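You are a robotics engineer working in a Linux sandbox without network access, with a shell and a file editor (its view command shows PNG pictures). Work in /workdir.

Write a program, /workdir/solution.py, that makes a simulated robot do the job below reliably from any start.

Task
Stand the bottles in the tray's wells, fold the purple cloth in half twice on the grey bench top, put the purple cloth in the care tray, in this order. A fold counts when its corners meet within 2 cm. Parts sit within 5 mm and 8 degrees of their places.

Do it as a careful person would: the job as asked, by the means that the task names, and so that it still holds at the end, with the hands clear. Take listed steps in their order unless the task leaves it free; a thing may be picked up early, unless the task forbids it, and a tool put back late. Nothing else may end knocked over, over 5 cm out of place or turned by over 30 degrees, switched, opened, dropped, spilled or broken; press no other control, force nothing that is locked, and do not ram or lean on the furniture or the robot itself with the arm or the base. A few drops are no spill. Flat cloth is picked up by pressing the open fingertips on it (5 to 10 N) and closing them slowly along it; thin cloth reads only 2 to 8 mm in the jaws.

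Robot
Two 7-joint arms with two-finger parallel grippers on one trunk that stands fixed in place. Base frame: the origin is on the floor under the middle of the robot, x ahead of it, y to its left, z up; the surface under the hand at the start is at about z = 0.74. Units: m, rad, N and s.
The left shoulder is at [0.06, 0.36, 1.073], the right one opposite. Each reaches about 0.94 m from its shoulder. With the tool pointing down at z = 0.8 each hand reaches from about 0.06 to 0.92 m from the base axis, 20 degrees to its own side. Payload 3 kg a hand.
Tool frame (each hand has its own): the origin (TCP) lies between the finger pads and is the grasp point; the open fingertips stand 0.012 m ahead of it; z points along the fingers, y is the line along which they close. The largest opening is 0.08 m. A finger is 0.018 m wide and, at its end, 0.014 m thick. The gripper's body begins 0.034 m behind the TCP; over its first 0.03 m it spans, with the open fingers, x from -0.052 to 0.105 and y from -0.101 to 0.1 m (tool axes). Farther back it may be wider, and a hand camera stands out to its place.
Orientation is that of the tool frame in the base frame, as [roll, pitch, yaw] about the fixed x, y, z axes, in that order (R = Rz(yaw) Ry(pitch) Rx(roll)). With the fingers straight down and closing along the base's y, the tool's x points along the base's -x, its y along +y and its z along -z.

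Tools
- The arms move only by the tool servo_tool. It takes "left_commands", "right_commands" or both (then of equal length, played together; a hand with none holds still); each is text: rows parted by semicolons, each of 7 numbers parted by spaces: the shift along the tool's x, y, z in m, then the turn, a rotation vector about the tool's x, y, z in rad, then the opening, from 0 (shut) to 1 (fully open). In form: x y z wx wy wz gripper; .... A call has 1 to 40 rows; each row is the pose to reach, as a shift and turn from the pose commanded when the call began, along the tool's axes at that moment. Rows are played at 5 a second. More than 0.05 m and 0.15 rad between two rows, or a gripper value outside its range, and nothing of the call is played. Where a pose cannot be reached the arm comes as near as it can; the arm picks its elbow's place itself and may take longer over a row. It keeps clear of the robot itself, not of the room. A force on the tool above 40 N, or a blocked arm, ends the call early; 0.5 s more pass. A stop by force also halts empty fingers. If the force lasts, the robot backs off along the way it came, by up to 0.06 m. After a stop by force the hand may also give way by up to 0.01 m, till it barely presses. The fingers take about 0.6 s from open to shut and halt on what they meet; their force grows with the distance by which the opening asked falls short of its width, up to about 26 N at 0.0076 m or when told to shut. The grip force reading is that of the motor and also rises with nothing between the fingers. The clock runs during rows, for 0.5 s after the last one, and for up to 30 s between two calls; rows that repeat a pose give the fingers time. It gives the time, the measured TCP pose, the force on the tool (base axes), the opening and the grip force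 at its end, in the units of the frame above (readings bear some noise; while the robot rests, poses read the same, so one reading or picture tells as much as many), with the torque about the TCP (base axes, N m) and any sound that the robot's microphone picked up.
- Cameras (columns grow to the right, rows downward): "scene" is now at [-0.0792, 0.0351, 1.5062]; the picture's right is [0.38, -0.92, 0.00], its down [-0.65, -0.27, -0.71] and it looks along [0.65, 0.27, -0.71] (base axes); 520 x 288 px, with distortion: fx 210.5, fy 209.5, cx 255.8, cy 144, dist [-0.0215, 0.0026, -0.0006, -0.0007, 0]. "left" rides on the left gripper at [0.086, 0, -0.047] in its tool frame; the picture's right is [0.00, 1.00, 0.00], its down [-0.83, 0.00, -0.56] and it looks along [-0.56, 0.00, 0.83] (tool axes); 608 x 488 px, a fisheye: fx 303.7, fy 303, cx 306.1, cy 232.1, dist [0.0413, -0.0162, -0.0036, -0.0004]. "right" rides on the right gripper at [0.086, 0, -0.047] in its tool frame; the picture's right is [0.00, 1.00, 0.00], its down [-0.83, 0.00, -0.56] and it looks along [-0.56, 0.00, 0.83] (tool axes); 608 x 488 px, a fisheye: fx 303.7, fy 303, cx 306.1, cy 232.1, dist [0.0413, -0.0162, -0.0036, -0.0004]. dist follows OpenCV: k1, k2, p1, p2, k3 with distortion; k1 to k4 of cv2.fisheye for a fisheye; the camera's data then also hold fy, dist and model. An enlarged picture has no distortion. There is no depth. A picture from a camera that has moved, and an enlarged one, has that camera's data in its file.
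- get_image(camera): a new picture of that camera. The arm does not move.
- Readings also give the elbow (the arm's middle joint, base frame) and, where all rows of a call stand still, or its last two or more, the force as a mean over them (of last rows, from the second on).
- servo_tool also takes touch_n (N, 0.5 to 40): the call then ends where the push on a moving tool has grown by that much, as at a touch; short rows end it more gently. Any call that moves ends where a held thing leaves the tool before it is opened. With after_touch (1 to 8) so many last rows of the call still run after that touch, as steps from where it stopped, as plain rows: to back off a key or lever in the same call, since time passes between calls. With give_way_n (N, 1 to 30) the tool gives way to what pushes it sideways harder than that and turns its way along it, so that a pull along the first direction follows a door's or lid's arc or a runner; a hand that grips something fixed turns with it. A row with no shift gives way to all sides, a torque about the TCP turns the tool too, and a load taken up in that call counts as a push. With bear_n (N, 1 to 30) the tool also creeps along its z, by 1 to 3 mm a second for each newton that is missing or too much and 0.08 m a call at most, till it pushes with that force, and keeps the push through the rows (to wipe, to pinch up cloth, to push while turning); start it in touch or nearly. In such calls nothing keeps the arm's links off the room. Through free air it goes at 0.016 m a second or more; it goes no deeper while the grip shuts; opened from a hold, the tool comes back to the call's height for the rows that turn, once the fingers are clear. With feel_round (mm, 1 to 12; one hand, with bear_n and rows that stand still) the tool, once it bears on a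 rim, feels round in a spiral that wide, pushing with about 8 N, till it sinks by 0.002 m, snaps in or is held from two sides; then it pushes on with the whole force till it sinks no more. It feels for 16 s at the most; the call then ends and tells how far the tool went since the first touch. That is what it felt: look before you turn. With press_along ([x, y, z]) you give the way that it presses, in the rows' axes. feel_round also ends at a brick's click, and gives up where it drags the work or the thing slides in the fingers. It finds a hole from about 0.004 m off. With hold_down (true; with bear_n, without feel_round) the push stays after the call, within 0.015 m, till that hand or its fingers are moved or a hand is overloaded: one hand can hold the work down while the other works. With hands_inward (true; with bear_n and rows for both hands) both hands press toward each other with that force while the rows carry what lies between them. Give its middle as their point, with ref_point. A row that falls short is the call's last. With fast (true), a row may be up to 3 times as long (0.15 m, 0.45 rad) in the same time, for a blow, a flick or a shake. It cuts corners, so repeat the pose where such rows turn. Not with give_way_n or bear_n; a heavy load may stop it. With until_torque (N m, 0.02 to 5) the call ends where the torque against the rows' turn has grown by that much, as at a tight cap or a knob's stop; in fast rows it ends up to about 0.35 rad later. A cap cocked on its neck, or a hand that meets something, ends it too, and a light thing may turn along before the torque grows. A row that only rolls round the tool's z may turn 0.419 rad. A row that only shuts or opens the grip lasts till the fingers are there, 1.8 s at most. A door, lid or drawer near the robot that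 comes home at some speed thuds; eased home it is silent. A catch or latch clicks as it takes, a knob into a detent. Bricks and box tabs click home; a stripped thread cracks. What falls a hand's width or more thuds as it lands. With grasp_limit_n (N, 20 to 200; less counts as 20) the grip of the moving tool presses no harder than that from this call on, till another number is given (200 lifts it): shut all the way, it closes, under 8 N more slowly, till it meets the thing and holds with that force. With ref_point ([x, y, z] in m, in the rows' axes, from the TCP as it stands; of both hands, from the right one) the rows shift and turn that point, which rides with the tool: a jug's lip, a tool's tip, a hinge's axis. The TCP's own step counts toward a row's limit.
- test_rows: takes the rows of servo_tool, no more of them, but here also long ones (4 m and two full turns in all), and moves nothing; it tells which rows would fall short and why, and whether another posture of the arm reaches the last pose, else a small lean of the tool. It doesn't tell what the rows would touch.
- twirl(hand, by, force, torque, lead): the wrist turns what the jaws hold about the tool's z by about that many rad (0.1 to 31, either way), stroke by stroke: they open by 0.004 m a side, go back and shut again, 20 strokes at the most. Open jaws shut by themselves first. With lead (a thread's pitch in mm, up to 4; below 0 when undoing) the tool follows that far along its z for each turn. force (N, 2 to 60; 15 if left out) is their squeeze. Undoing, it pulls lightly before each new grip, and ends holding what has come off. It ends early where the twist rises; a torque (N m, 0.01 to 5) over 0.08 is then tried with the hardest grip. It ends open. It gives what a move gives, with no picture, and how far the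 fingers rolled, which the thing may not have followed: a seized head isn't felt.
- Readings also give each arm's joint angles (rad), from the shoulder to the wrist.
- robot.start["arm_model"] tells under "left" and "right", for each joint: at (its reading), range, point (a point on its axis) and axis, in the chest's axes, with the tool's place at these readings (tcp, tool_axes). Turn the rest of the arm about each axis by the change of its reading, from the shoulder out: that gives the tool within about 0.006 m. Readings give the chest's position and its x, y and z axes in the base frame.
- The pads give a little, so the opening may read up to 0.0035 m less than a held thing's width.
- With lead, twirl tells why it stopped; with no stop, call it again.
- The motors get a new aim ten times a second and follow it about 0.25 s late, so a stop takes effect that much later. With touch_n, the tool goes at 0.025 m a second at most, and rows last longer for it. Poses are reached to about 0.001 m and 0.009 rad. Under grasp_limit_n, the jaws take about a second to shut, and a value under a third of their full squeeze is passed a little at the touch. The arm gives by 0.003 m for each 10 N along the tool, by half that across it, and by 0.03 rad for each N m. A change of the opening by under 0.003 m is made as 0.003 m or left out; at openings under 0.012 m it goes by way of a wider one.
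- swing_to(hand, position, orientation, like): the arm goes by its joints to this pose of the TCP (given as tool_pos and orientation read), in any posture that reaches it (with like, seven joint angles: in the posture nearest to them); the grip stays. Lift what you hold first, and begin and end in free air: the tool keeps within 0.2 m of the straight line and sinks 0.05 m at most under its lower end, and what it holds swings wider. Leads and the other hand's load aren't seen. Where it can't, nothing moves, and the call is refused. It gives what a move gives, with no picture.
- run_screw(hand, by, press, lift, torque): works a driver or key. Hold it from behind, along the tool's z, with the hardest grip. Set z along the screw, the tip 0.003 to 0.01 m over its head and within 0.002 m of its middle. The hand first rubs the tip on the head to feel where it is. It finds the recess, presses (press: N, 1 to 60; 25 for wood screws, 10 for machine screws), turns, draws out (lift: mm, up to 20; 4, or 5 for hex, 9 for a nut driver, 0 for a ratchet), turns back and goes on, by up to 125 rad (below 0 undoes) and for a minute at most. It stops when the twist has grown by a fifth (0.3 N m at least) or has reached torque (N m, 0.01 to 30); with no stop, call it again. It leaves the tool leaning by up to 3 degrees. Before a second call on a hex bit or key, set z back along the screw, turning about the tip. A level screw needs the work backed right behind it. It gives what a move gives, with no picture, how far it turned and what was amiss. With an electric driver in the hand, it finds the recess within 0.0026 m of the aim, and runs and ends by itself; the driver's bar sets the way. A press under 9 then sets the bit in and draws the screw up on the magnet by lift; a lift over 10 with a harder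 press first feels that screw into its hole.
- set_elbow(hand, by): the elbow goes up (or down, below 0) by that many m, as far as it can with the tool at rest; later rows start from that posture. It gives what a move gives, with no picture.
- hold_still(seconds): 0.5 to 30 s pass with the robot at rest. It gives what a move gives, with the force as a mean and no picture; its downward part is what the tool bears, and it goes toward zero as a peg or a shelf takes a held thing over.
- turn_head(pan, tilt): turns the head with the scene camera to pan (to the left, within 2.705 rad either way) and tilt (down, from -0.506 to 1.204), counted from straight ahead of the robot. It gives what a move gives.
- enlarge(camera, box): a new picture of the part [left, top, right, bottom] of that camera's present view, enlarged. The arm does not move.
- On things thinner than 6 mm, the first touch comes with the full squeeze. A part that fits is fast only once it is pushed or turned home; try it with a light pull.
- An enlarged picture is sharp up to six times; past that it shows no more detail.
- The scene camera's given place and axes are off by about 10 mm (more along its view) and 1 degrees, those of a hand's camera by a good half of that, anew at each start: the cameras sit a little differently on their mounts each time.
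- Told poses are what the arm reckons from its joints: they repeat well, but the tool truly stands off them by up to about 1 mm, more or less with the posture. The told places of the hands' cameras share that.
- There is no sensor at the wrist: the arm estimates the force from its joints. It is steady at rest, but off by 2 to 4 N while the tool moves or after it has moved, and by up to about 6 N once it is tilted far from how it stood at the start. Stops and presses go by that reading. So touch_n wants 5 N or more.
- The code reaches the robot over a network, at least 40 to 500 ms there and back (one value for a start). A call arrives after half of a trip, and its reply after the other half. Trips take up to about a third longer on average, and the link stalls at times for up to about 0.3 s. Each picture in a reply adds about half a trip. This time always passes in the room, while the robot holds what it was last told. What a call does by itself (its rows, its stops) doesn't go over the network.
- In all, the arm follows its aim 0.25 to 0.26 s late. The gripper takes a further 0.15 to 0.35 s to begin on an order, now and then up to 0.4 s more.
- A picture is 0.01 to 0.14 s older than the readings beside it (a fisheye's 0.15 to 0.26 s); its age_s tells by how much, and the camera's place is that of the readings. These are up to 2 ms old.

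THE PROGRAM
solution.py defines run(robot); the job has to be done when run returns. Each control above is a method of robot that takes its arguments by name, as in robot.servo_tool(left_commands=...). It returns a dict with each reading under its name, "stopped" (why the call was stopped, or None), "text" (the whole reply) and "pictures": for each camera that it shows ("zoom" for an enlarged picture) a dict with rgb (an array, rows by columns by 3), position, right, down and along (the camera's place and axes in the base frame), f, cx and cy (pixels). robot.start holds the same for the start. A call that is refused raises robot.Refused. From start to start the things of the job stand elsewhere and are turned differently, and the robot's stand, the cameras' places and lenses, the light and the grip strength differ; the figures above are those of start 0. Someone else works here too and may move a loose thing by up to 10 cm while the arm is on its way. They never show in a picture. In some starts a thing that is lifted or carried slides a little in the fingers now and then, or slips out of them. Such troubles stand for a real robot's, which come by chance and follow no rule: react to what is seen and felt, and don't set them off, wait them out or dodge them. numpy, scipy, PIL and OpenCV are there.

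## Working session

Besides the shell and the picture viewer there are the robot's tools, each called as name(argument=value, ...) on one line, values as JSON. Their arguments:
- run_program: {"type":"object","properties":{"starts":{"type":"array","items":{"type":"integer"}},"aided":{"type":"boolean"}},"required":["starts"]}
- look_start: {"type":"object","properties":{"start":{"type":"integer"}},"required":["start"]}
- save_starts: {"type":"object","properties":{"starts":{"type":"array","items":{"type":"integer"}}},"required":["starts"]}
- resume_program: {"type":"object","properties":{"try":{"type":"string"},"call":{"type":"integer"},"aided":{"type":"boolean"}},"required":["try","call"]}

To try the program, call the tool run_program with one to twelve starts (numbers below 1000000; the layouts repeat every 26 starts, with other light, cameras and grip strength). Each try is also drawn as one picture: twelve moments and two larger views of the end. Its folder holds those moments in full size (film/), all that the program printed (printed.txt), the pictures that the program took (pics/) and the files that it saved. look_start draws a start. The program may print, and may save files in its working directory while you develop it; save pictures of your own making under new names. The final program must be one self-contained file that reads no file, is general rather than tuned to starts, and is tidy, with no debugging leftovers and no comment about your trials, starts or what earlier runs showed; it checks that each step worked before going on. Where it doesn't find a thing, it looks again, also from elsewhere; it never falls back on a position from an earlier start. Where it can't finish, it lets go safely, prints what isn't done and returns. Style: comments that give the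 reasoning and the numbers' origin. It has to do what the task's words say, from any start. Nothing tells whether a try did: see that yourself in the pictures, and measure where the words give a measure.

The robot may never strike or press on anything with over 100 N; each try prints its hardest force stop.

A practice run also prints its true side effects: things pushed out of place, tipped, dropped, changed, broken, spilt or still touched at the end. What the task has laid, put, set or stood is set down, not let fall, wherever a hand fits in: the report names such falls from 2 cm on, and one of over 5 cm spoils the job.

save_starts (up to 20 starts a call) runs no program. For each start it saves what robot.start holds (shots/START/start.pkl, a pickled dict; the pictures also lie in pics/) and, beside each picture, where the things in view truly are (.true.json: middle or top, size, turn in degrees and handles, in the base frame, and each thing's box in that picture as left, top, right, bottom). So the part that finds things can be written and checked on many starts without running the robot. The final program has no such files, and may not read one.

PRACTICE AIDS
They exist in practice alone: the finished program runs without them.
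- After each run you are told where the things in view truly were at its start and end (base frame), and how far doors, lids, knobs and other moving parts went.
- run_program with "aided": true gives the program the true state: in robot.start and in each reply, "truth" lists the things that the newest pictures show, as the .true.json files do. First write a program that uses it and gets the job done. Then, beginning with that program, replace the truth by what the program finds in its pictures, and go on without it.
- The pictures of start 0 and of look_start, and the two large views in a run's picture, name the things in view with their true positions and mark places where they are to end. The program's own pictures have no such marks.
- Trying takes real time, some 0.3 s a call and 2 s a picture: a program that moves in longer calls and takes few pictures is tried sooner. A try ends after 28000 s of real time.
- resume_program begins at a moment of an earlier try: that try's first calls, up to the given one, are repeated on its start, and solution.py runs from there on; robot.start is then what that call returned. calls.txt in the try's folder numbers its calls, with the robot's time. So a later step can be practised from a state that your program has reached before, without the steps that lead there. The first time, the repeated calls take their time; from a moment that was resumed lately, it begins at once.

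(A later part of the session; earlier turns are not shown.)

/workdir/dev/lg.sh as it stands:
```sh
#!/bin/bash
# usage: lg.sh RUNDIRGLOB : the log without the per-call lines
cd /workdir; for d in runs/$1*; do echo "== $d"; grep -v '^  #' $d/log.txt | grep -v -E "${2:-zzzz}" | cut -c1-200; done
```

run_program(starts=[0,3,17,2], aided=true)

```text
start 0: the program ran to its end; ended at 514 s after 246 calls; force stops 0; side effects: none; picture: runs/053_start0/film.png
truly, at the start (base frame, m): care tray middle [0.67, 0.457, 0.755], turned 95.0 degrees; polish bottle middle [0.634, -0.049, 0.795], turned 98.0 degrees; cleaner bottle middle [0.615, 0.041, 0.789], turned 89.0 degrees; oil bottle middle [0.692, -0.035, 0.783], turned 64.0 degrees; purple cloth middle [0.588, 0.246, 0.758], its own corners [[0.495, 0.262, 0.741], [0.497, 0.189, 0.747], [0.644, 0.268, 0.743], [0.565, 0.347, 0.771]], 23% lying open; tray top [0.698, 0.46, 0.745], turned 95.0 degrees; red plug middle [0.481, -0.125, 0.746], turned -90.0 degrees; red lead middle [0.581, -0.145, 0.743]; red plug middle [0.481, -0.165, 0.746], turned -90.0 degrees; yellow plug middle [0.481, -0.21, 0.746], turned -90.0 degrees; yellow lead middle [0.58, -0.23, 0.743]; yellow plug middle [0.481, -0.25, 0.746], turned -90.0 degrees; orange plug middle [0.48, -0.36, 0.746], turned -180.0 degrees
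truly, at the end (base frame, m): care tray middle [0.67, 0.457, 0.755], turned 95.0 degrees; polish bottle middle [0.566, 0.379, 0.8], turned 101.0 degrees; cleaner bottle middle [0.56, 0.451, 0.794], turned 49.0 degrees; oil bottle middle [0.554, 0.518, 0.788], turned 22.0 degrees; purple cloth middle [0.698, 0.457, 0.749], its own corners [[0.772, 0.392, 0.748], [0.77, 0.397, 0.747], [0.78, 0.394, 0.746], [0.773, 0.396, 0.748]], 26% lying open; tray top [0.698, 0.46, 0.745], turned 95.0 degrees; orange lead middle [0.46, -0.46, 0.743]; orange plug middle [0.44, -0.36, 0.746], turned -180.0 degrees; orange plug middle [0.48, -0.36, 0.746], turned -180.0 degrees; modular synthesizer middle [0.62, -0.435, 0.772], turned -90.0 degrees; blue plug middle [0.481, -0.62, 0.746], turned -90.0 degrees; yellow plug middle [0.481, -0.25, 0.746], turned -90.0 degrees; blue plug middle [0.481, -0.66, 0.746], turned -90.0 degrees; yellow plug middle [0.481, -0.21, 0.746], turned -90.0 degrees; blue lead middle [0.58, -0.64, 0.743]; green plug middle [0.481, -0.705, 0.746], turned -90.0 degrees
Done.

start 3: the program ran to its end; ended at 571 s after 310 calls; force stops 0; side effects: none; picture: runs/053_start3/film.png
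truly, at the start (base frame, m): care tray middle [0.746, 0.313, 0.755], turned 87.0 degrees; polish bottle middle [0.476, -0.16, 0.795], turned 118.0 degrees; cleaner bottle middle [0.638, -0.03, 0.789], turned -16.0 degrees; oil bottle middle [0.704, -0.005, 0.783], turned 14.0 degrees; purple cloth middle [0.55, 0.069, 0.756], its own corners [[0.444, 0.05, 0.741], [0.5, -0.019, 0.741], [0.631, 0.099, 0.741], [0.512, 0.186, 0.742]], 27% lying open; tray top [0.773, 0.312, 0.745], turned 87.0 degrees; red lead middle [0.581, -0.245, 0.743]; yellow lead middle [0.58, -0.33, 0.743]; red plug middle [0.481, -0.225, 0.746], turned -90.0 degrees; red plug middle [0.481, -0.265, 0.746], turned -90.0 degrees; yellow plug middle [0.481, -0.31, 0.746], turned -90.0 degrees; yellow plug middle [0.481, -0.35, 0.746], turned -90.0 degrees; orange plug middle [0.48, -0.46, 0.746], turned -180.0 degrees; modular synthesizer middle [0.62, -0.535, 0.772], turned -90.0 degrees; orange plug middle [0.44, -0.46, 0.746], turned -180.0 degrees; patch chart middle [0.869, -0.535, 0.873], turned -90.0 degrees
truly, at the end (base frame, m): care tray middle [0.745, 0.314, 0.755], turned 87.0 degrees; polish bottle middle [0.633, 0.251, 0.8], turned 124.0 degrees; cleaner bottle middle [0.636, 0.323, 0.794], turned 26.0 degrees; oil bottle middle [0.639, 0.389, 0.788], turned 5.0 degrees; purple cloth middle [0.785, 0.306, 0.749], its own corners [[0.851, 0.231, 0.748], [0.849, 0.241, 0.747], [0.854, 0.236, 0.746], [0.849, 0.234, 0.751]], 26% lying open; tray top [0.773, 0.312, 0.745], turned 87.0 degrees; orange plug middle [0.44, -0.46, 0.746], turned -180.0 degrees; orange plug middle [0.48, -0.46, 0.746], turned -180.0 degrees; yellow plug middle [0.481, -0.35, 0.746], turned -90.0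 degrees; orange lead middle [0.46, -0.56, 0.743]; yellow plug middle [0.481, -0.31, 0.746], turned -90.0 degrees; modular synthesizer middle [0.62, -0.535, 0.772], turned -90.0 degrees; red plug middle [0.481, -0.265, 0.746], turned -90.0 degrees; yellow lead middle [0.58, -0.33, 0.743]; red plug middle [0.481, -0.225, 0.746], turned -90.0 degrees; tape tray middle [0.22, 0.624, 0.757], turned 0.0 degrees
Setback: stopped in row 11 (left hand): the held thing left the tool; the commanded pose is now the measured one
Setback: the fallen oil bottle can't be made out
Done.

start 17: the program ran to its end; ended at 574 s after 302 calls; force stops 0; side effects: none; picture: runs/053_start17/film.png
truly, at the start (base frame, m): care tray middle [0.727, 0.613, 0.755], turned -170.0 degrees; polish bottle middle [0.892, -0.002, 0.795], turned 171.0 degrees; cleaner bottle middle [0.777, -0.142, 0.789], turned 41.0 degrees; oil bottle middle [0.68, -0.038, 0.783], turned -117.0 degrees; purple cloth middle [0.688, 0.253, 0.757], its own corners [[0.594, 0.249, 0.754], [0.626, 0.174, 0.741], [0.744, 0.265, 0.741], [0.651, 0.346, 0.741]], 23% lying open; tray top [0.722, 0.64, 0.745], turned -170.0 degrees; orange lead middle [0.56, -0.46, 0.743]; blue plug middle [0.581, -0.62, 0.746], turned -90.0 degrees; blue plug middle [0.581, -0.66, 0.746], turned -90.0 degrees; orange plug middle [0.54, -0.361, 0.746], turned 180.0 degrees; green plug middle [0.581, -0.705, 0.746], turned -90.0 degrees; orange plug middle [0.58, -0.361, 0.746], turned -180.0 degrees; green plug middle [0.581, -0.745, 0.746], turned -90.0 degrees; blue lead middle [0.68, -0.64, 0.743]; modular synthesizer middle [0.72, -0.435, 0.772], turned -90.0 degrees; teal block middle [0.535, -0.83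, 0.77], turned -90.0 degrees
truly, at the end (base frame, m): care tray middle [0.727, 0.613, 0.755], turned -170.0 degrees; polish bottle middle [0.814, 0.517, 0.8], turned -177.0 degrees; cleaner bottle middle [0.742, 0.504, 0.794], turned 37.0 degrees; oil bottle middle [0.675, 0.492, 0.788], turned -118.0 degrees; purple cloth middle [0.729, 0.653, 0.749], its own corners [[0.64, 0.692, 0.754], [0.644, 0.693, 0.753], [0.643, 0.697, 0.747], [0.638, 0.696, 0.746]], 26% lying open; tray top [0.722, 0.64, 0.745], turned -170.0 degrees; orange lead middle [0.56, -0.46, 0.743]; orange plug middle [0.54, -0.361, 0.746], turned 180.0 degrees; orange plug middle [0.58, -0.361, 0.746], turned -180.0 degrees; blue plug middle [0.581, -0.62, 0.746], turned -90.0 degrees; yellow plug middle [0.581, -0.25, 0.746], turned -90.0 degrees; blue plug middle [0.581, -0.66, 0.746], turned -90.0 degrees; modular synthesizer middle [0.72, -0.435, 0.772], turned -90.0 degrees
Done.

start 2: the program ran to its end; ended at 1290 s after 886 calls; force stops 0; side effects: none; picture: runs/053_start2/film.png
truly, at the start (base frame, m): care tray middle [0.577, 0.421, 0.755], turned -127.0 degrees; polish bottle middle [0.745, 0.028, 0.795], turned 178.0 degrees; cleaner bottle middle [0.469, 0.166, 0.789], turned -61.0 degrees; oil bottle middle [0.515, -0.054, 0.783], turned 144.0 degrees; purple cloth middle [0.554, 0.091, 0.754], its own corners [[0.443, 0.091, 0.741], [0.485, 0.016, 0.741], [0.594, 0.081, 0.743], [0.6, 0.169, 0.741]], 27% lying open; grey bench top top [0.649, -0.467, 0.74], turned -90.0 degrees; tray top [0.555, 0.438, 0.745], turned -127.0 degrees; red plug middle [0.431, -0.225, 0.746], turned -90.0 degrees; red lead middle [0.531, -0.245, 0.743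]; red plug middle [0.431, -0.265, 0.746], turned -90.0 degrees; yellow plug middle [0.431, -0.31, 0.746], turned -90.0 degrees; yellow lead middle [0.53, -0.33, 0.743]; yellow plug middle [0.431, -0.35, 0.746], turned -90.0 degrees; tape tray middle [0.17, 0.624, 0.757], turned 0.0 degrees
truly, at the end (base frame, m): care tray middle [0.577, 0.421, 0.755], turned -127.0 degrees; polish bottle middle [0.706, 0.408, 0.8], turned -174.0 degrees; cleaner bottle middle [0.663, 0.351, 0.794], turned -48.0 degrees; oil bottle middle [0.622, 0.296, 0.788], turned 145.0 degrees; purple cloth middle [0.433, -0.011, 0.742], its own corners [[0.287, 0.055, 0.744], [0.291, 0.058, 0.74], [0.582, 0.064, 0.745], [0.573, 0.06, 0.743]], 50% lying open; tray top [0.555, 0.438, 0.745], turned -127.0 degrees; red plug middle [0.431, -0.225, 0.746], turned -90.0 degrees; red plug middle [0.431, -0.265, 0.746], turned -90.0 degrees; yellow plug middle [0.431, -0.31, 0.746], turned -90.0 degrees; red lead middle [0.531, -0.245, 0.743]; yellow plug middle [0.431, -0.35, 0.746], turned -90.0 degrees; yellow lead middle [0.53, -0.33, 0.743]; orange plug middle [0.39, -0.46, 0.746], turned -180.0 degrees; orange plug middle [0.43, -0.46, 0.746], turned -180.0 degrees
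Setback: a hand fell short of its pose
Setback: a hand fell short of its pose
Setback: a hand fell short of its pose
Setback: a hand fell short of its pose
Setback: a hand fell short of its pose
Setback: a hand fell short of its pose
Setback: a hand fell short of its pose
Setback: a hand fell short of its pose
Setback: a hand fell short of its pose
Setback: a hand fell short of its pose
Setback: a hand fell short of its pose
Setback: a hand fell short of its pose
Setback: a hand fell short of its pose
Setback: a hand fell short of its pose
Setback: a hand fell short of its pose
Setback: a hand fell short of its pose
Setback: a hand fell short of its pose
Setback: a hand fell short of its pose
Setback: a hand fell short of its pose
Setback: a hand fell short of its pose
Setback: a hand fell short of its pose
Setback: a hand fell short of its pose
Setback: a hand fell short of its pose
Setback: a hand fell short of its pose
Setback: a hand fell short of its pose
Setback: a hand fell short of its pose
Setback: a hand fell short of its pose
Setback: a hand fell short of its pose
Setback: a hand fell short of its pose
Setback: a hand fell short of its pose
Setback: a hand fell short of its pose
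Setback: a hand fell short of its pose
Setback: a hand fell short of its pose
Setback: a hand fell short of its pose
Setback: a hand fell short of its pose
Setback: a hand fell short of its pose
Setback: a hand fell short of its pose
Setback: a hand fell short of its pose
Setback: a hand fell short of its pose
Setback: a hand fell short of its pose
Setback: a hand fell short of its pose
Setback: a hand fell short of its pose
Setback: a hand fell short of its pose
Setback: a hand fell short of its pose
Setback: a hand fell short of its pose
Setback: a hand fell short of its pose
Setback: a hand fell short of its pose
Setback: a hand fell short of its pose
Setback: a hand fell short of its pose
Setback: a hand fell short of its pose
Setback: a hand fell short of its pose
Setback: a hand fell short of its pose
Setback: a hand fell short of its pose
Not done: folding the cloth twice and putting it in the tray
```

```bash
cd /workdir; X='spot_|stands_in|fit_|plan_c|CARRY|see_corner|MID|take_corners|^shove|^spread|^fold_|^pull|^stow|relay|set_in|^ \['; dev/lg.sh 053_start0 "$X"; dev/lg.sh 053_start3 "$X"; dev/lg.sh 053_start17 "$X"; dev/lg.sh 053_start2 "$X" | head -32
```

```text
== runs/053_start0
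LANE 0.3504878633095087 0.08000000000000052 [0.67  0.455 1.658]
VIEW v0 #104 f0 t=182 area 0.25 rect 169 x 199 fill 0.61 [[495,262,1],[497,189,7],[644,268,3],[565,347,31]] gaps 73 167 115 114 149 174
PINCH [0.0037]
LETGO [([0.591, 0.079, 0.784])] [0.0019] [[542,35,0],[471,25,3],[435,69,35],[625,120,1]] gaps 72 65 200 119 118 181
fetch (Outline) -> None
VIEW v1 #117 f0 t=220 area 0.26 rect 140 x 237 fill 0.66 [[542,35,0],[471,25,2],[435,121,14],[639,114,1]] gaps 72 103 205 125 138 190
PINCH [0.0024, 0.0019]
stretch () -> 0.2059
LETGO [([0.65 , 0.183, 0.768]), ([ 0.652, -0.023,  0.769])] [0.0024, 0.0018] [[405,-29,7],[453,253,1],[657,217,25],[613,-28,1]] gaps 286 209 250 208 353 323
VIEW v2 #133 f0 t=270 area 0.88 rect 274 x 293 fill 0.92 [[405,-29,7],[453,253,1],[667,215,10],[615,-29,1]] gaps 286 218 250 210 358 325
VIEW v3 #141 f0 t=292 area 0.91 rect 291 x 294 fill 0.90 [[334,-61,5],[339,224,-8],[554,224,7],[603,-20,1]] gaps 285 216 249 272 360 360
TOOK [([0.342, 0.205, 0.773]), ([ 0.341, -0.043,  0.771])] [0.0018, 0.0018] [[336,-59,39],[339,223,38],[546,223,7],[597,-22,1]] gaps 282 209 250 266 353 358
LETGO [([0.401, 0.204, 0.763]), ([ 0.41 , -0.041,  0.765])] [0.0018, 0.0018] [[410,-57,34],[399,222,29],[375,229,6],[384,-65,6]] gaps 279 34 294 39 289 288
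VIEW v4 #171 f1 t=347 area 0.52 rect 150 x 300 fill 0.97 [[386,-61,8],[378,223,2],[374,229,1],[384,-65,3]] gaps 284 7 294 7 290 288
VIEW v5 #178 f1 t=366 area 0.52 rect 150 x 300 fill 0.97 [[368,148,8],[652,151,2],[658,155,1],[364,150,3]] gaps 284 7 294 7 290 288
VIEW v6 #185 f1 t=383 area 0.52 rect 150 x 300 fill 0.97 [[341,151,8],[626,150,2],[632,154,1],[337,152,2]] gaps 285 7 295 7 291 289
TOOK [([0.341, 0.135, 0.772]), ([0.344, 0.013, 0.774])] [0.0022, 0.0021] [[339,151,33],[612,156,2],[618,160,1],[338,152,34]] gaps 275 7 282 2 281 276
LETGO [([0.597, 0.144, 0.765]), ([0.612, 0.024, 0.764])] [0.0022, 0.0021] [[595,161,25],[613,158,2],[618,163,1],[594,161,27]] gaps 29 7 35 2 33 32
VIEW v7 #213 f2 t=432 area 0.26 rect 148 x 157 fill 0.95 [[619,163,2],[613,158,2],[618,163,1],[617,164,3]] gaps 8 7 2 2 1 7
VIEW v8 #220 f2 t=454 area 0.27 rect 152 x 154 fill 0.96 [[347,83,2],[354,82,2],[347,83,1],[347,82,3]] gaps 7 7 2 1 1 7
VIEW v9 #227 f2 t=467 area 0.27 rect 152 x 154 fill 0.96 [[328,82,1],[335,81,1],[328,82,0],[328,81,2]] gaps 7 7 2 1 1 7
TOOK [([0.341, 0.081, 0.773])] [0.0032] [[333,82,46],[337,81,39],[335,81,42],[333,80,48]] gaps 8 4 6 3 5 10
LETGO [([0.75 , 0.415, 0.787])] [0.0032] [[752,409,60],[753,415,54],[755,414,57],[753,411,63]] gaps 9 4 7 4 7 10
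VIEW v10 #245 f2 t=510 area 0.28 rect 156 x 157 fill 0.95 [[772,392,8],[770,397,7],[780,394,6],[773,396,8]] gaps 5 10 8 4 8 3
== runs/053_start3
SETBACK stopped in row 11 (left hand): the held thing left the tool; the commanded pose is now the measured one #86
SETBACK the fallen oil bottle can't be made out #99
plan_righting (oil, [0.773 0.101 0.756], [ 0.423  0.906 -0.011]) -> (left, [ 0.806  0.172  0.756 -2.007  0.25   0.   ], [ 0.68  -0.044  0.819 -2.378 -1.332  0.   ])
LANE 0.3517326660496181 -0.02799999999999958 [0.747 0.312 1.521]
VIEW v0 #155 f0 t=244 area 0.28 rect 188 x 200 fill 0.63 [[444,50,1],[500,-19,1],[631,99,1],[512,186,2]] gaps 89 176 147 152 193 205
PINCH [0.0032, 0.0036]
stretch () -> 0.2459
LETGO [([0.652, 0.093, 0.769]), ([ 0.654, -0.148,  0.77 ])] [0.0027, 0.0027] [[662,-208,28],[549,-70,1],[637,96,1],[481,-13,1]] gaps 180 188 190 267 306 89
VIEW v1 #171 f0 t=293 area 0.49 rect 245 x 283 fill 0.59 [[689,-197,6],[549,-70,1],[636,113,1],[480,-14,1]] gaps 189 203 201 278 315 89
VIEW v2 #181 f0 t=310 area 0.49 rect 251 x 281 fill 0.59 [[727,-89,3],[538,-98,1],[470,106,1],[450,-109,1]] gaps 189 215 216 278 323 89
PINCH [0.0026, 0.002]
stretch () -> 0.1892
LETGO [([0.653, 0.07 , 0.769]), ([ 0.65 , -0.125,  0.767])] [0.0019, 0.002] [[413,-157,1],[422,132,1],[609,98,2],[631,-153,2]] gaps 289 190 252 218 322 353
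VIEW v3 #197 f0 t=352 area 0.89 rect 261 x 293 fill 0.97 [[413,-157,1],[422,132,1],[611,98,6],[637,-154,2]] gaps 289 192 253 224 323 358
VIEW v4 #205 f0 t=371 area 0.87 rect 260 x 292 fill 0.96 [[337,-171,-5],[334,112,-6],[523,90,7],[561,-160,2]] gaps 283 191 253 224 321 354
TOOK [([0.343, 0.094, 0.772]), ([ 0.343, -0.15 ,  0.774])] [0.0019, 0.0019] [[340,-170,38],[336,109,42],[513,91,7],[553,-160,2]] gaps 279 181 254 216 315 348
LETGO [([0.417, 0.111, 0.763]), ([ 0.4  , -0.13 ,  0.764])] [0.0019, 0.0019] [[398,-150,28],[418,125,35],[383,138,1],[378,-157,1]] gaps 276 50 295 34 290 287
VIEW v5 #236 f1 t=419 area 0.52 rect 149 x 301 fill 0.98 [[375,-151,2],[387,130,2],[382,138,1],[379,-157,1]] gaps 281 9 295 7 289 287
VIEW v6 #243 f1 t=436 area 0.51 rect 149 x 297 fill 0.98 [[347,14,1],[615,91,2],[621,99,1],[345,9,0]] gaps 279 10 290 5 287 282
VIEW v7 #250 f1 t=452 area 0.51 rect 149 x 295 fill 0.98 [[336,43,-2],[614,43,2],[623,49,1],[333,39,-7]] gaps 278 11 290 7 287 281
TOOK [([0.343, 0.025, 0.772]), ([ 0.343, -0.098,  0.775])] [0.0022, 0.002] [[335,40,40],[604,47,2],[613,53,1],[335,36,41]] gaps 272 11 281 4 281 272
LETGO [([0.59 , 0.035, 0.765]), ([ 0.598, -0.086,  0.763])] [0.0024, 0.002] [[589,50,34],[608,45,2],[614,52,1],[588,47,36]] gaps 38 9 44 4 41 39
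VIEW v8 #277 f2 t=496 area 0.27 rect 151 x 156 fill 0.94 [[620,53,2],[608,47,2],[615,52,1],[618,50,6]] gaps 13 9 6 5 5 11
VIEW v9 #284 f2 t=516 area 0.27 rect 151 x 156 fill 0.96 [[350,-27,2],[362,-32,2],[353,-31,1],[353,-27,7]] gaps 13 9 7 6 5 11
VIEW v10 #291 f2 t=528 area 0.27 rect 151 x 156 fill 0.96 [[327,-28,1],[339,-33,1],[331,-32,-1],[330,-28,6]] gaps 13 8 8 6 6 11
TOOK [([ 0.342, -0.028,  0.771])] [0.0032] [[331,-28,46],[339,-33,35],[336,-32,39],[335,-28,47]] gaps 14 5 9 4 9 14
LETGO [([0.824, 0.262, 0.774])] [0.0032] [[824,260,52],[829,266,39],[829,265,45],[821,261,51]] gaps 15 6 11 3 10 15
VIEW v11 #309 f2 t=567 area 0.28 rect 154 x 159 fill 0.95 [[851,231,8],[849,241,7],[854,236,6],[849,234,11]] gaps 10 7 7 5 6 8
== runs/053_start17
LANE 0.4514133902982505 0.08400000000000052 [0.727 0.613 3.318]
VIEW v0 #145 f0 t=240 area 0.24 rect 174 x 192 fill 0.61 [[594,249,14],[626,174,1],[744,265,1],[651,346,1]] gaps 83 149 123 113 151 174
VIEW v1 #152 f0 t=256 area 0.25 rect 170 x 193 fill 0.64 [[545,132,14],[522,59,1],[680,60,1],[632,192,3]] gaps 78 158 140 106 154 173
PINCH [0.0026, 0.0019]
stretch () -> 0.1695
LETGO [([0.752, 0.171, 0.767]), ([ 0.75 , -0.004,  0.766])] [0.0026, 0.0019] [[517,167,2],[548,-35,2],[680,-21,1],[760,205,39]] gaps 204 133 243 249 249 322
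VIEW v2 #173 f0 t=308 area 0.71 rect 270 x 289 fill 0.76 [[517,167,2],[548,-35,2],[681,-21,1],[799,216,1]] gaps 204 134 265 286 249 355
PINCH [0.0019, 0.0016]
stretch () -> 0.2201
LETGO [([0.754, 0.194, 0.769]), ([ 0.75 , -0.027,  0.768])] [0.0019, 0.0016] [[727,-56,23],[509,-44,1],[528,246,1],[733,223,2]] gaps 219 291 206 280 362 349
VIEW v3 #189 f0 t=351 area 0.88 rect 261 x 295 fill 0.96 [[723,-58,13],[509,-44,1],[529,246,1],[743,224,6]] gaps 215 291 215 283 361 356
VIEW v4 #197 f0 t=372 area 0.85 rect 252 x 296 fill 0.96 [[647,-57,12],[436,-60,-4],[440,227,-15],[646,226,6]] gaps 212 287 207 283 352 355
TOOK [([0.443, 0.204, 0.773]), ([ 0.442, -0.043,  0.771])] [0.0019, 0.0019] [[636,-56,11],[437,-56,38],[430,215,49],[635,227,6]] gaps 201 271 210 283 343 347
LETGO [([0.516, 0.217, 0.765]), ([ 0.505, -0.028,  0.764])] [0.0019, 0.0019] [[479,-52,1],[505,-41,32],[514,227,45],[487,240,1]] gaps 42 268 53 292 285 283
VIEW v5 #227 f1 t=420 area 0.52 rect 149 x 302 fill 0.97 [[479,-52,1],[483,-44,2],[486,234,5],[487,240,1]] gaps 9 278 7 292 286 284
VIEW v6 #234 f1 t=438 area 0.51 rect 151 x 301 fill 0.94 [[458,147,1],[467,145,2],[726,195,5],[730,197,1]] gaps 9 264 6 277 272 268
VIEW v7 #241 f1 t=453 area 0.52 rect 148 x 303 fill 0.97 [[431,143,-9],[437,140,-2],[714,171,6],[719,172,1]] gaps 10 279 7 290 285 284
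TOOK [([0.442, 0.127, 0.774]), ([0.443, 0.005, 0.774])] [0.0022, 0.0022] [[434,143,43],[437,138,39],[705,167,6],[710,168,1]] gaps 7 272 7 280 275 277
LETGO [([0.696, 0.151, 0.765]), ([0.706, 0.028, 0.764])] [0.0022, 0.0022] [[695,167,37],[696,162,32],[720,166,13],[724,168,1]] gaps 7 31 13 46 35 42
VIEW v8 #269 f2 t=496 area 0.27 rect 153 x 153 fill 0.98 [[728,169,11],[726,165,10],[724,168,3],[724,168,1]] gaps 5 8 2 11 9 10
VIEW v9 #276 f2 t=516 area 0.27 rect 151 x 153 fill 0.98 [[454,82,10],[458,83,9],[457,80,3],[457,80,1]] gaps 4 7 2 10 8 9
VIEW v10 #283 f2 t=528 area 0.27 rect 151 x 152 fill 0.99 [[429,83,10],[432,84,9],[432,81,2],[432,81,-2]] gaps 3 8 4 13 9 11
TOOK [([0.442, 0.084, 0.772])] [0.0032] [[432,83,49],[435,85,45],[435,83,44],[435,81,42]] gaps 5 2 3 8 6 5
LETGO [([0.669, 0.675, 0.789])] [0.0032] [[660,676,66],[664,678,61],[663,677,60],[662,675,59]] gaps 7 2 2 7 7 4
VIEW v11 #301 f2 t=570 area 0.28 rect 151 x 156 fill 0.99 [[640,692,14],[644,693,13],[643,697,7],[638,696,6]] gaps 4 7 5 9 9 10
== runs/053_start2
LANE 0.30044199711121783 -0.011999999999999567 [0.576 0.42  4.061]
VIEW v0 #109 f0 t=171 area 0.28 rect 186 x 188 fill 0.67 [[443,91,1],[485,16,1],[594,81,3],[600,169,1]] gaps 86 127 88 175 151 191
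VIEW v1 #117 f0 t=187 area 0.30 rect 190 x 193 fill 0.68 [[408,-82,1],[478,-121,4],[545,-1,1],[502,71,3]] gaps 80 137 84 180 159 193
PINCH [0.0029, 0.0026]
stretch () -> 0.1305
LETGO [([0.6  , 0.057, 0.768]), ([ 0.601, -0.078,  0.767])] [0.0029, 0.0026] [[586,-94,24],[476,-107,1],[369,58,4],[603,94,18]] gaps 113 197 237 189 266 238
VIEW v2 #139 f0 t=239 area 0.48 rect 192 x 286 fill 0.74 [[583,-98,18],[476,-107,1],[369,58,4],[654,81,1]] gaps 109 197 286 193 265 259
PINCH [0.002, 0.0019]
stretch () -> 0.2225
LETGO [([0.601, 0.101, 0.769]), ([ 0.602, -0.125,  0.768])] [0.002, 0.0019] [[376,-181,6],[564,-131,1],[590,130,35],[362,103,1]] gaps 195 264 232 284 379 309
VIEW v3 #155 f0 t=285 area 0.85 rect 260 x 303 fill 0.91 [[379,-182,6],[561,-129,1],[583,130,18],[362,103,1]] gaps 190 260 223 286 373 306
VIEW v4 #164 f0 t=307 area 0.85 rect 258 x 304 fill 0.91 [[282,-153,2],[468,-116,1],[505,141,18],[283,129,-3]] gaps 190 260 223 282 369 307
TOOK [([0.291, 0.11 , 0.775]), ([ 0.291, -0.134,  0.772])] [0.0019, 0.0019] [[285,-152,40],[459,-117,1],[497,139,18],[287,125,43]] gaps 182 259 212 277 361 300
LETGO [([0.351, 0.112, 0.764]), ([ 0.356, -0.132,  0.764])] [0.0019, 0.0019] [[356,-149,33],[331,-151,1],[326,138,6],[351,127,34]] gaps 41 289 39 276 290 281
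VIEW v5 #192 f1 t=355 area 0.52 rect 149 x 303 fill 0.96 [[332,-153,5],[331,-151,1],[326,138,5],[329,130,3]] gaps 5 289 9 283 291 281
VIEW v6 #199 f1 t=374 area 0.52 rect 149 x 302 fill 0.97 [[317,55,5],[319,56,1],[608,68,5],[599,64,3]] gaps 5 289 10 282 291 280
VIEW v7 #206 f1 t=390 area 0.52 rect 149 x 303 fill 0.97 [[289,56,5],[291,57,0],[582,64,5],[573,60,3]] gaps 5 291 10 284 293 282
SHORT #209 left hand out of reach, approached as far as the arm can: row 8 (row 8: joint 6 at its end (1 is at the shoulder); short by 0.009 m and 0.0 rad) [ 2.11  0.96 -0.83  2.79 -0.07 -0.58  0.16]
SHORT #212 left hand out of reach, approached as far as the arm can: row 3 (row 3: joint 6 at its end (1 is at the shoulder); short by 0.006 m and 0.0 rad) [ 2.06  0.93 -0.82  2.77 -0.06 -0.57  0.1 ]
SHORT #214 left hand out of reach, approached as far as the arm can: row 1 (row 1: joint 6 at its end (1 is at the shoulder); short by 0.005 m and 0.017 rad) [ 2.01  0.9  -0.77  2.77  0.04 -0.57  0.  
SETBACK a hand fell short of its pose #215
SHORT #217 left hand out of reach, approached as far as the arm can: row 5 (row 5: joint 1 at its end (1 is at the shoulder); short by 0.009 m and 0.0 rad) [ 2.87  0.51 -1.68  2.96  0.16 -0.12 -0.4 ]
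SHORT #220 left hand out of reach, approached as far as the arm can: row 2 (row 2: joint 1 at its end (1 is at the shoulder); short by 0.007 m and 0.052 rad) [ 2.86  0.61 -1.46  2.83  1.19  0.01 -1.2 
SHORT #222 left hand out of reach, approached as far as the arm can: row 1 (row 1: joint 1 at its end (1 is at the shoulder); short by 0.006 m and 0.052 rad) [ 2.86  0.64 -1.47  2.82  1.18  0.05 -1.18
SHORT #224 left hand out of reach, approached as far as the arm can: row 1 (row 1: joint 1 at its end (1 is at the shoulder); short by 0.005 m and 0.035 rad) [ 2.86  0.66 -1.48  2.82  1.17  0.09 -1.16
SETBACK a hand fell short of its pose #225
VIEW v8 #232 f1 t=435 area 0.52 rect 149 x 302 fill 0.97 [[288,55,5],[291,57,0],[582,64,5],[573,60,3]] gaps 6 291 10 285 294 282
SHORT #235 left hand out of reach, approached as far as the arm can: row 6 (row 6: joint 6 at its end (1 is at the shoulder); short by 0.004 m and 0.0 rad) [ 2.1   0.9  -0.78  2.8   0.04 -0.56  0.05]
SHORT #238 left hand out of reach, approached as far as the arm can: row 2 (row 2: joint 6 at its end (1 is at the shoulder); short by 0.004 m and 0.0 rad) [ 2.08  0.91 -0.77  2.79  0.04 -0.57  0.05]
SHORT #241 left hand out of reach, approached as far as the arm can: row 3 (row 3: joint 6 at its end (1 is at the shoulder); short by 0.009 m and 0.0 rad) [ 2.02  0.9  -0.75  2.78  0.09 -0.57 -0.02]
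SETBACK a hand fell short of its pose #242
```

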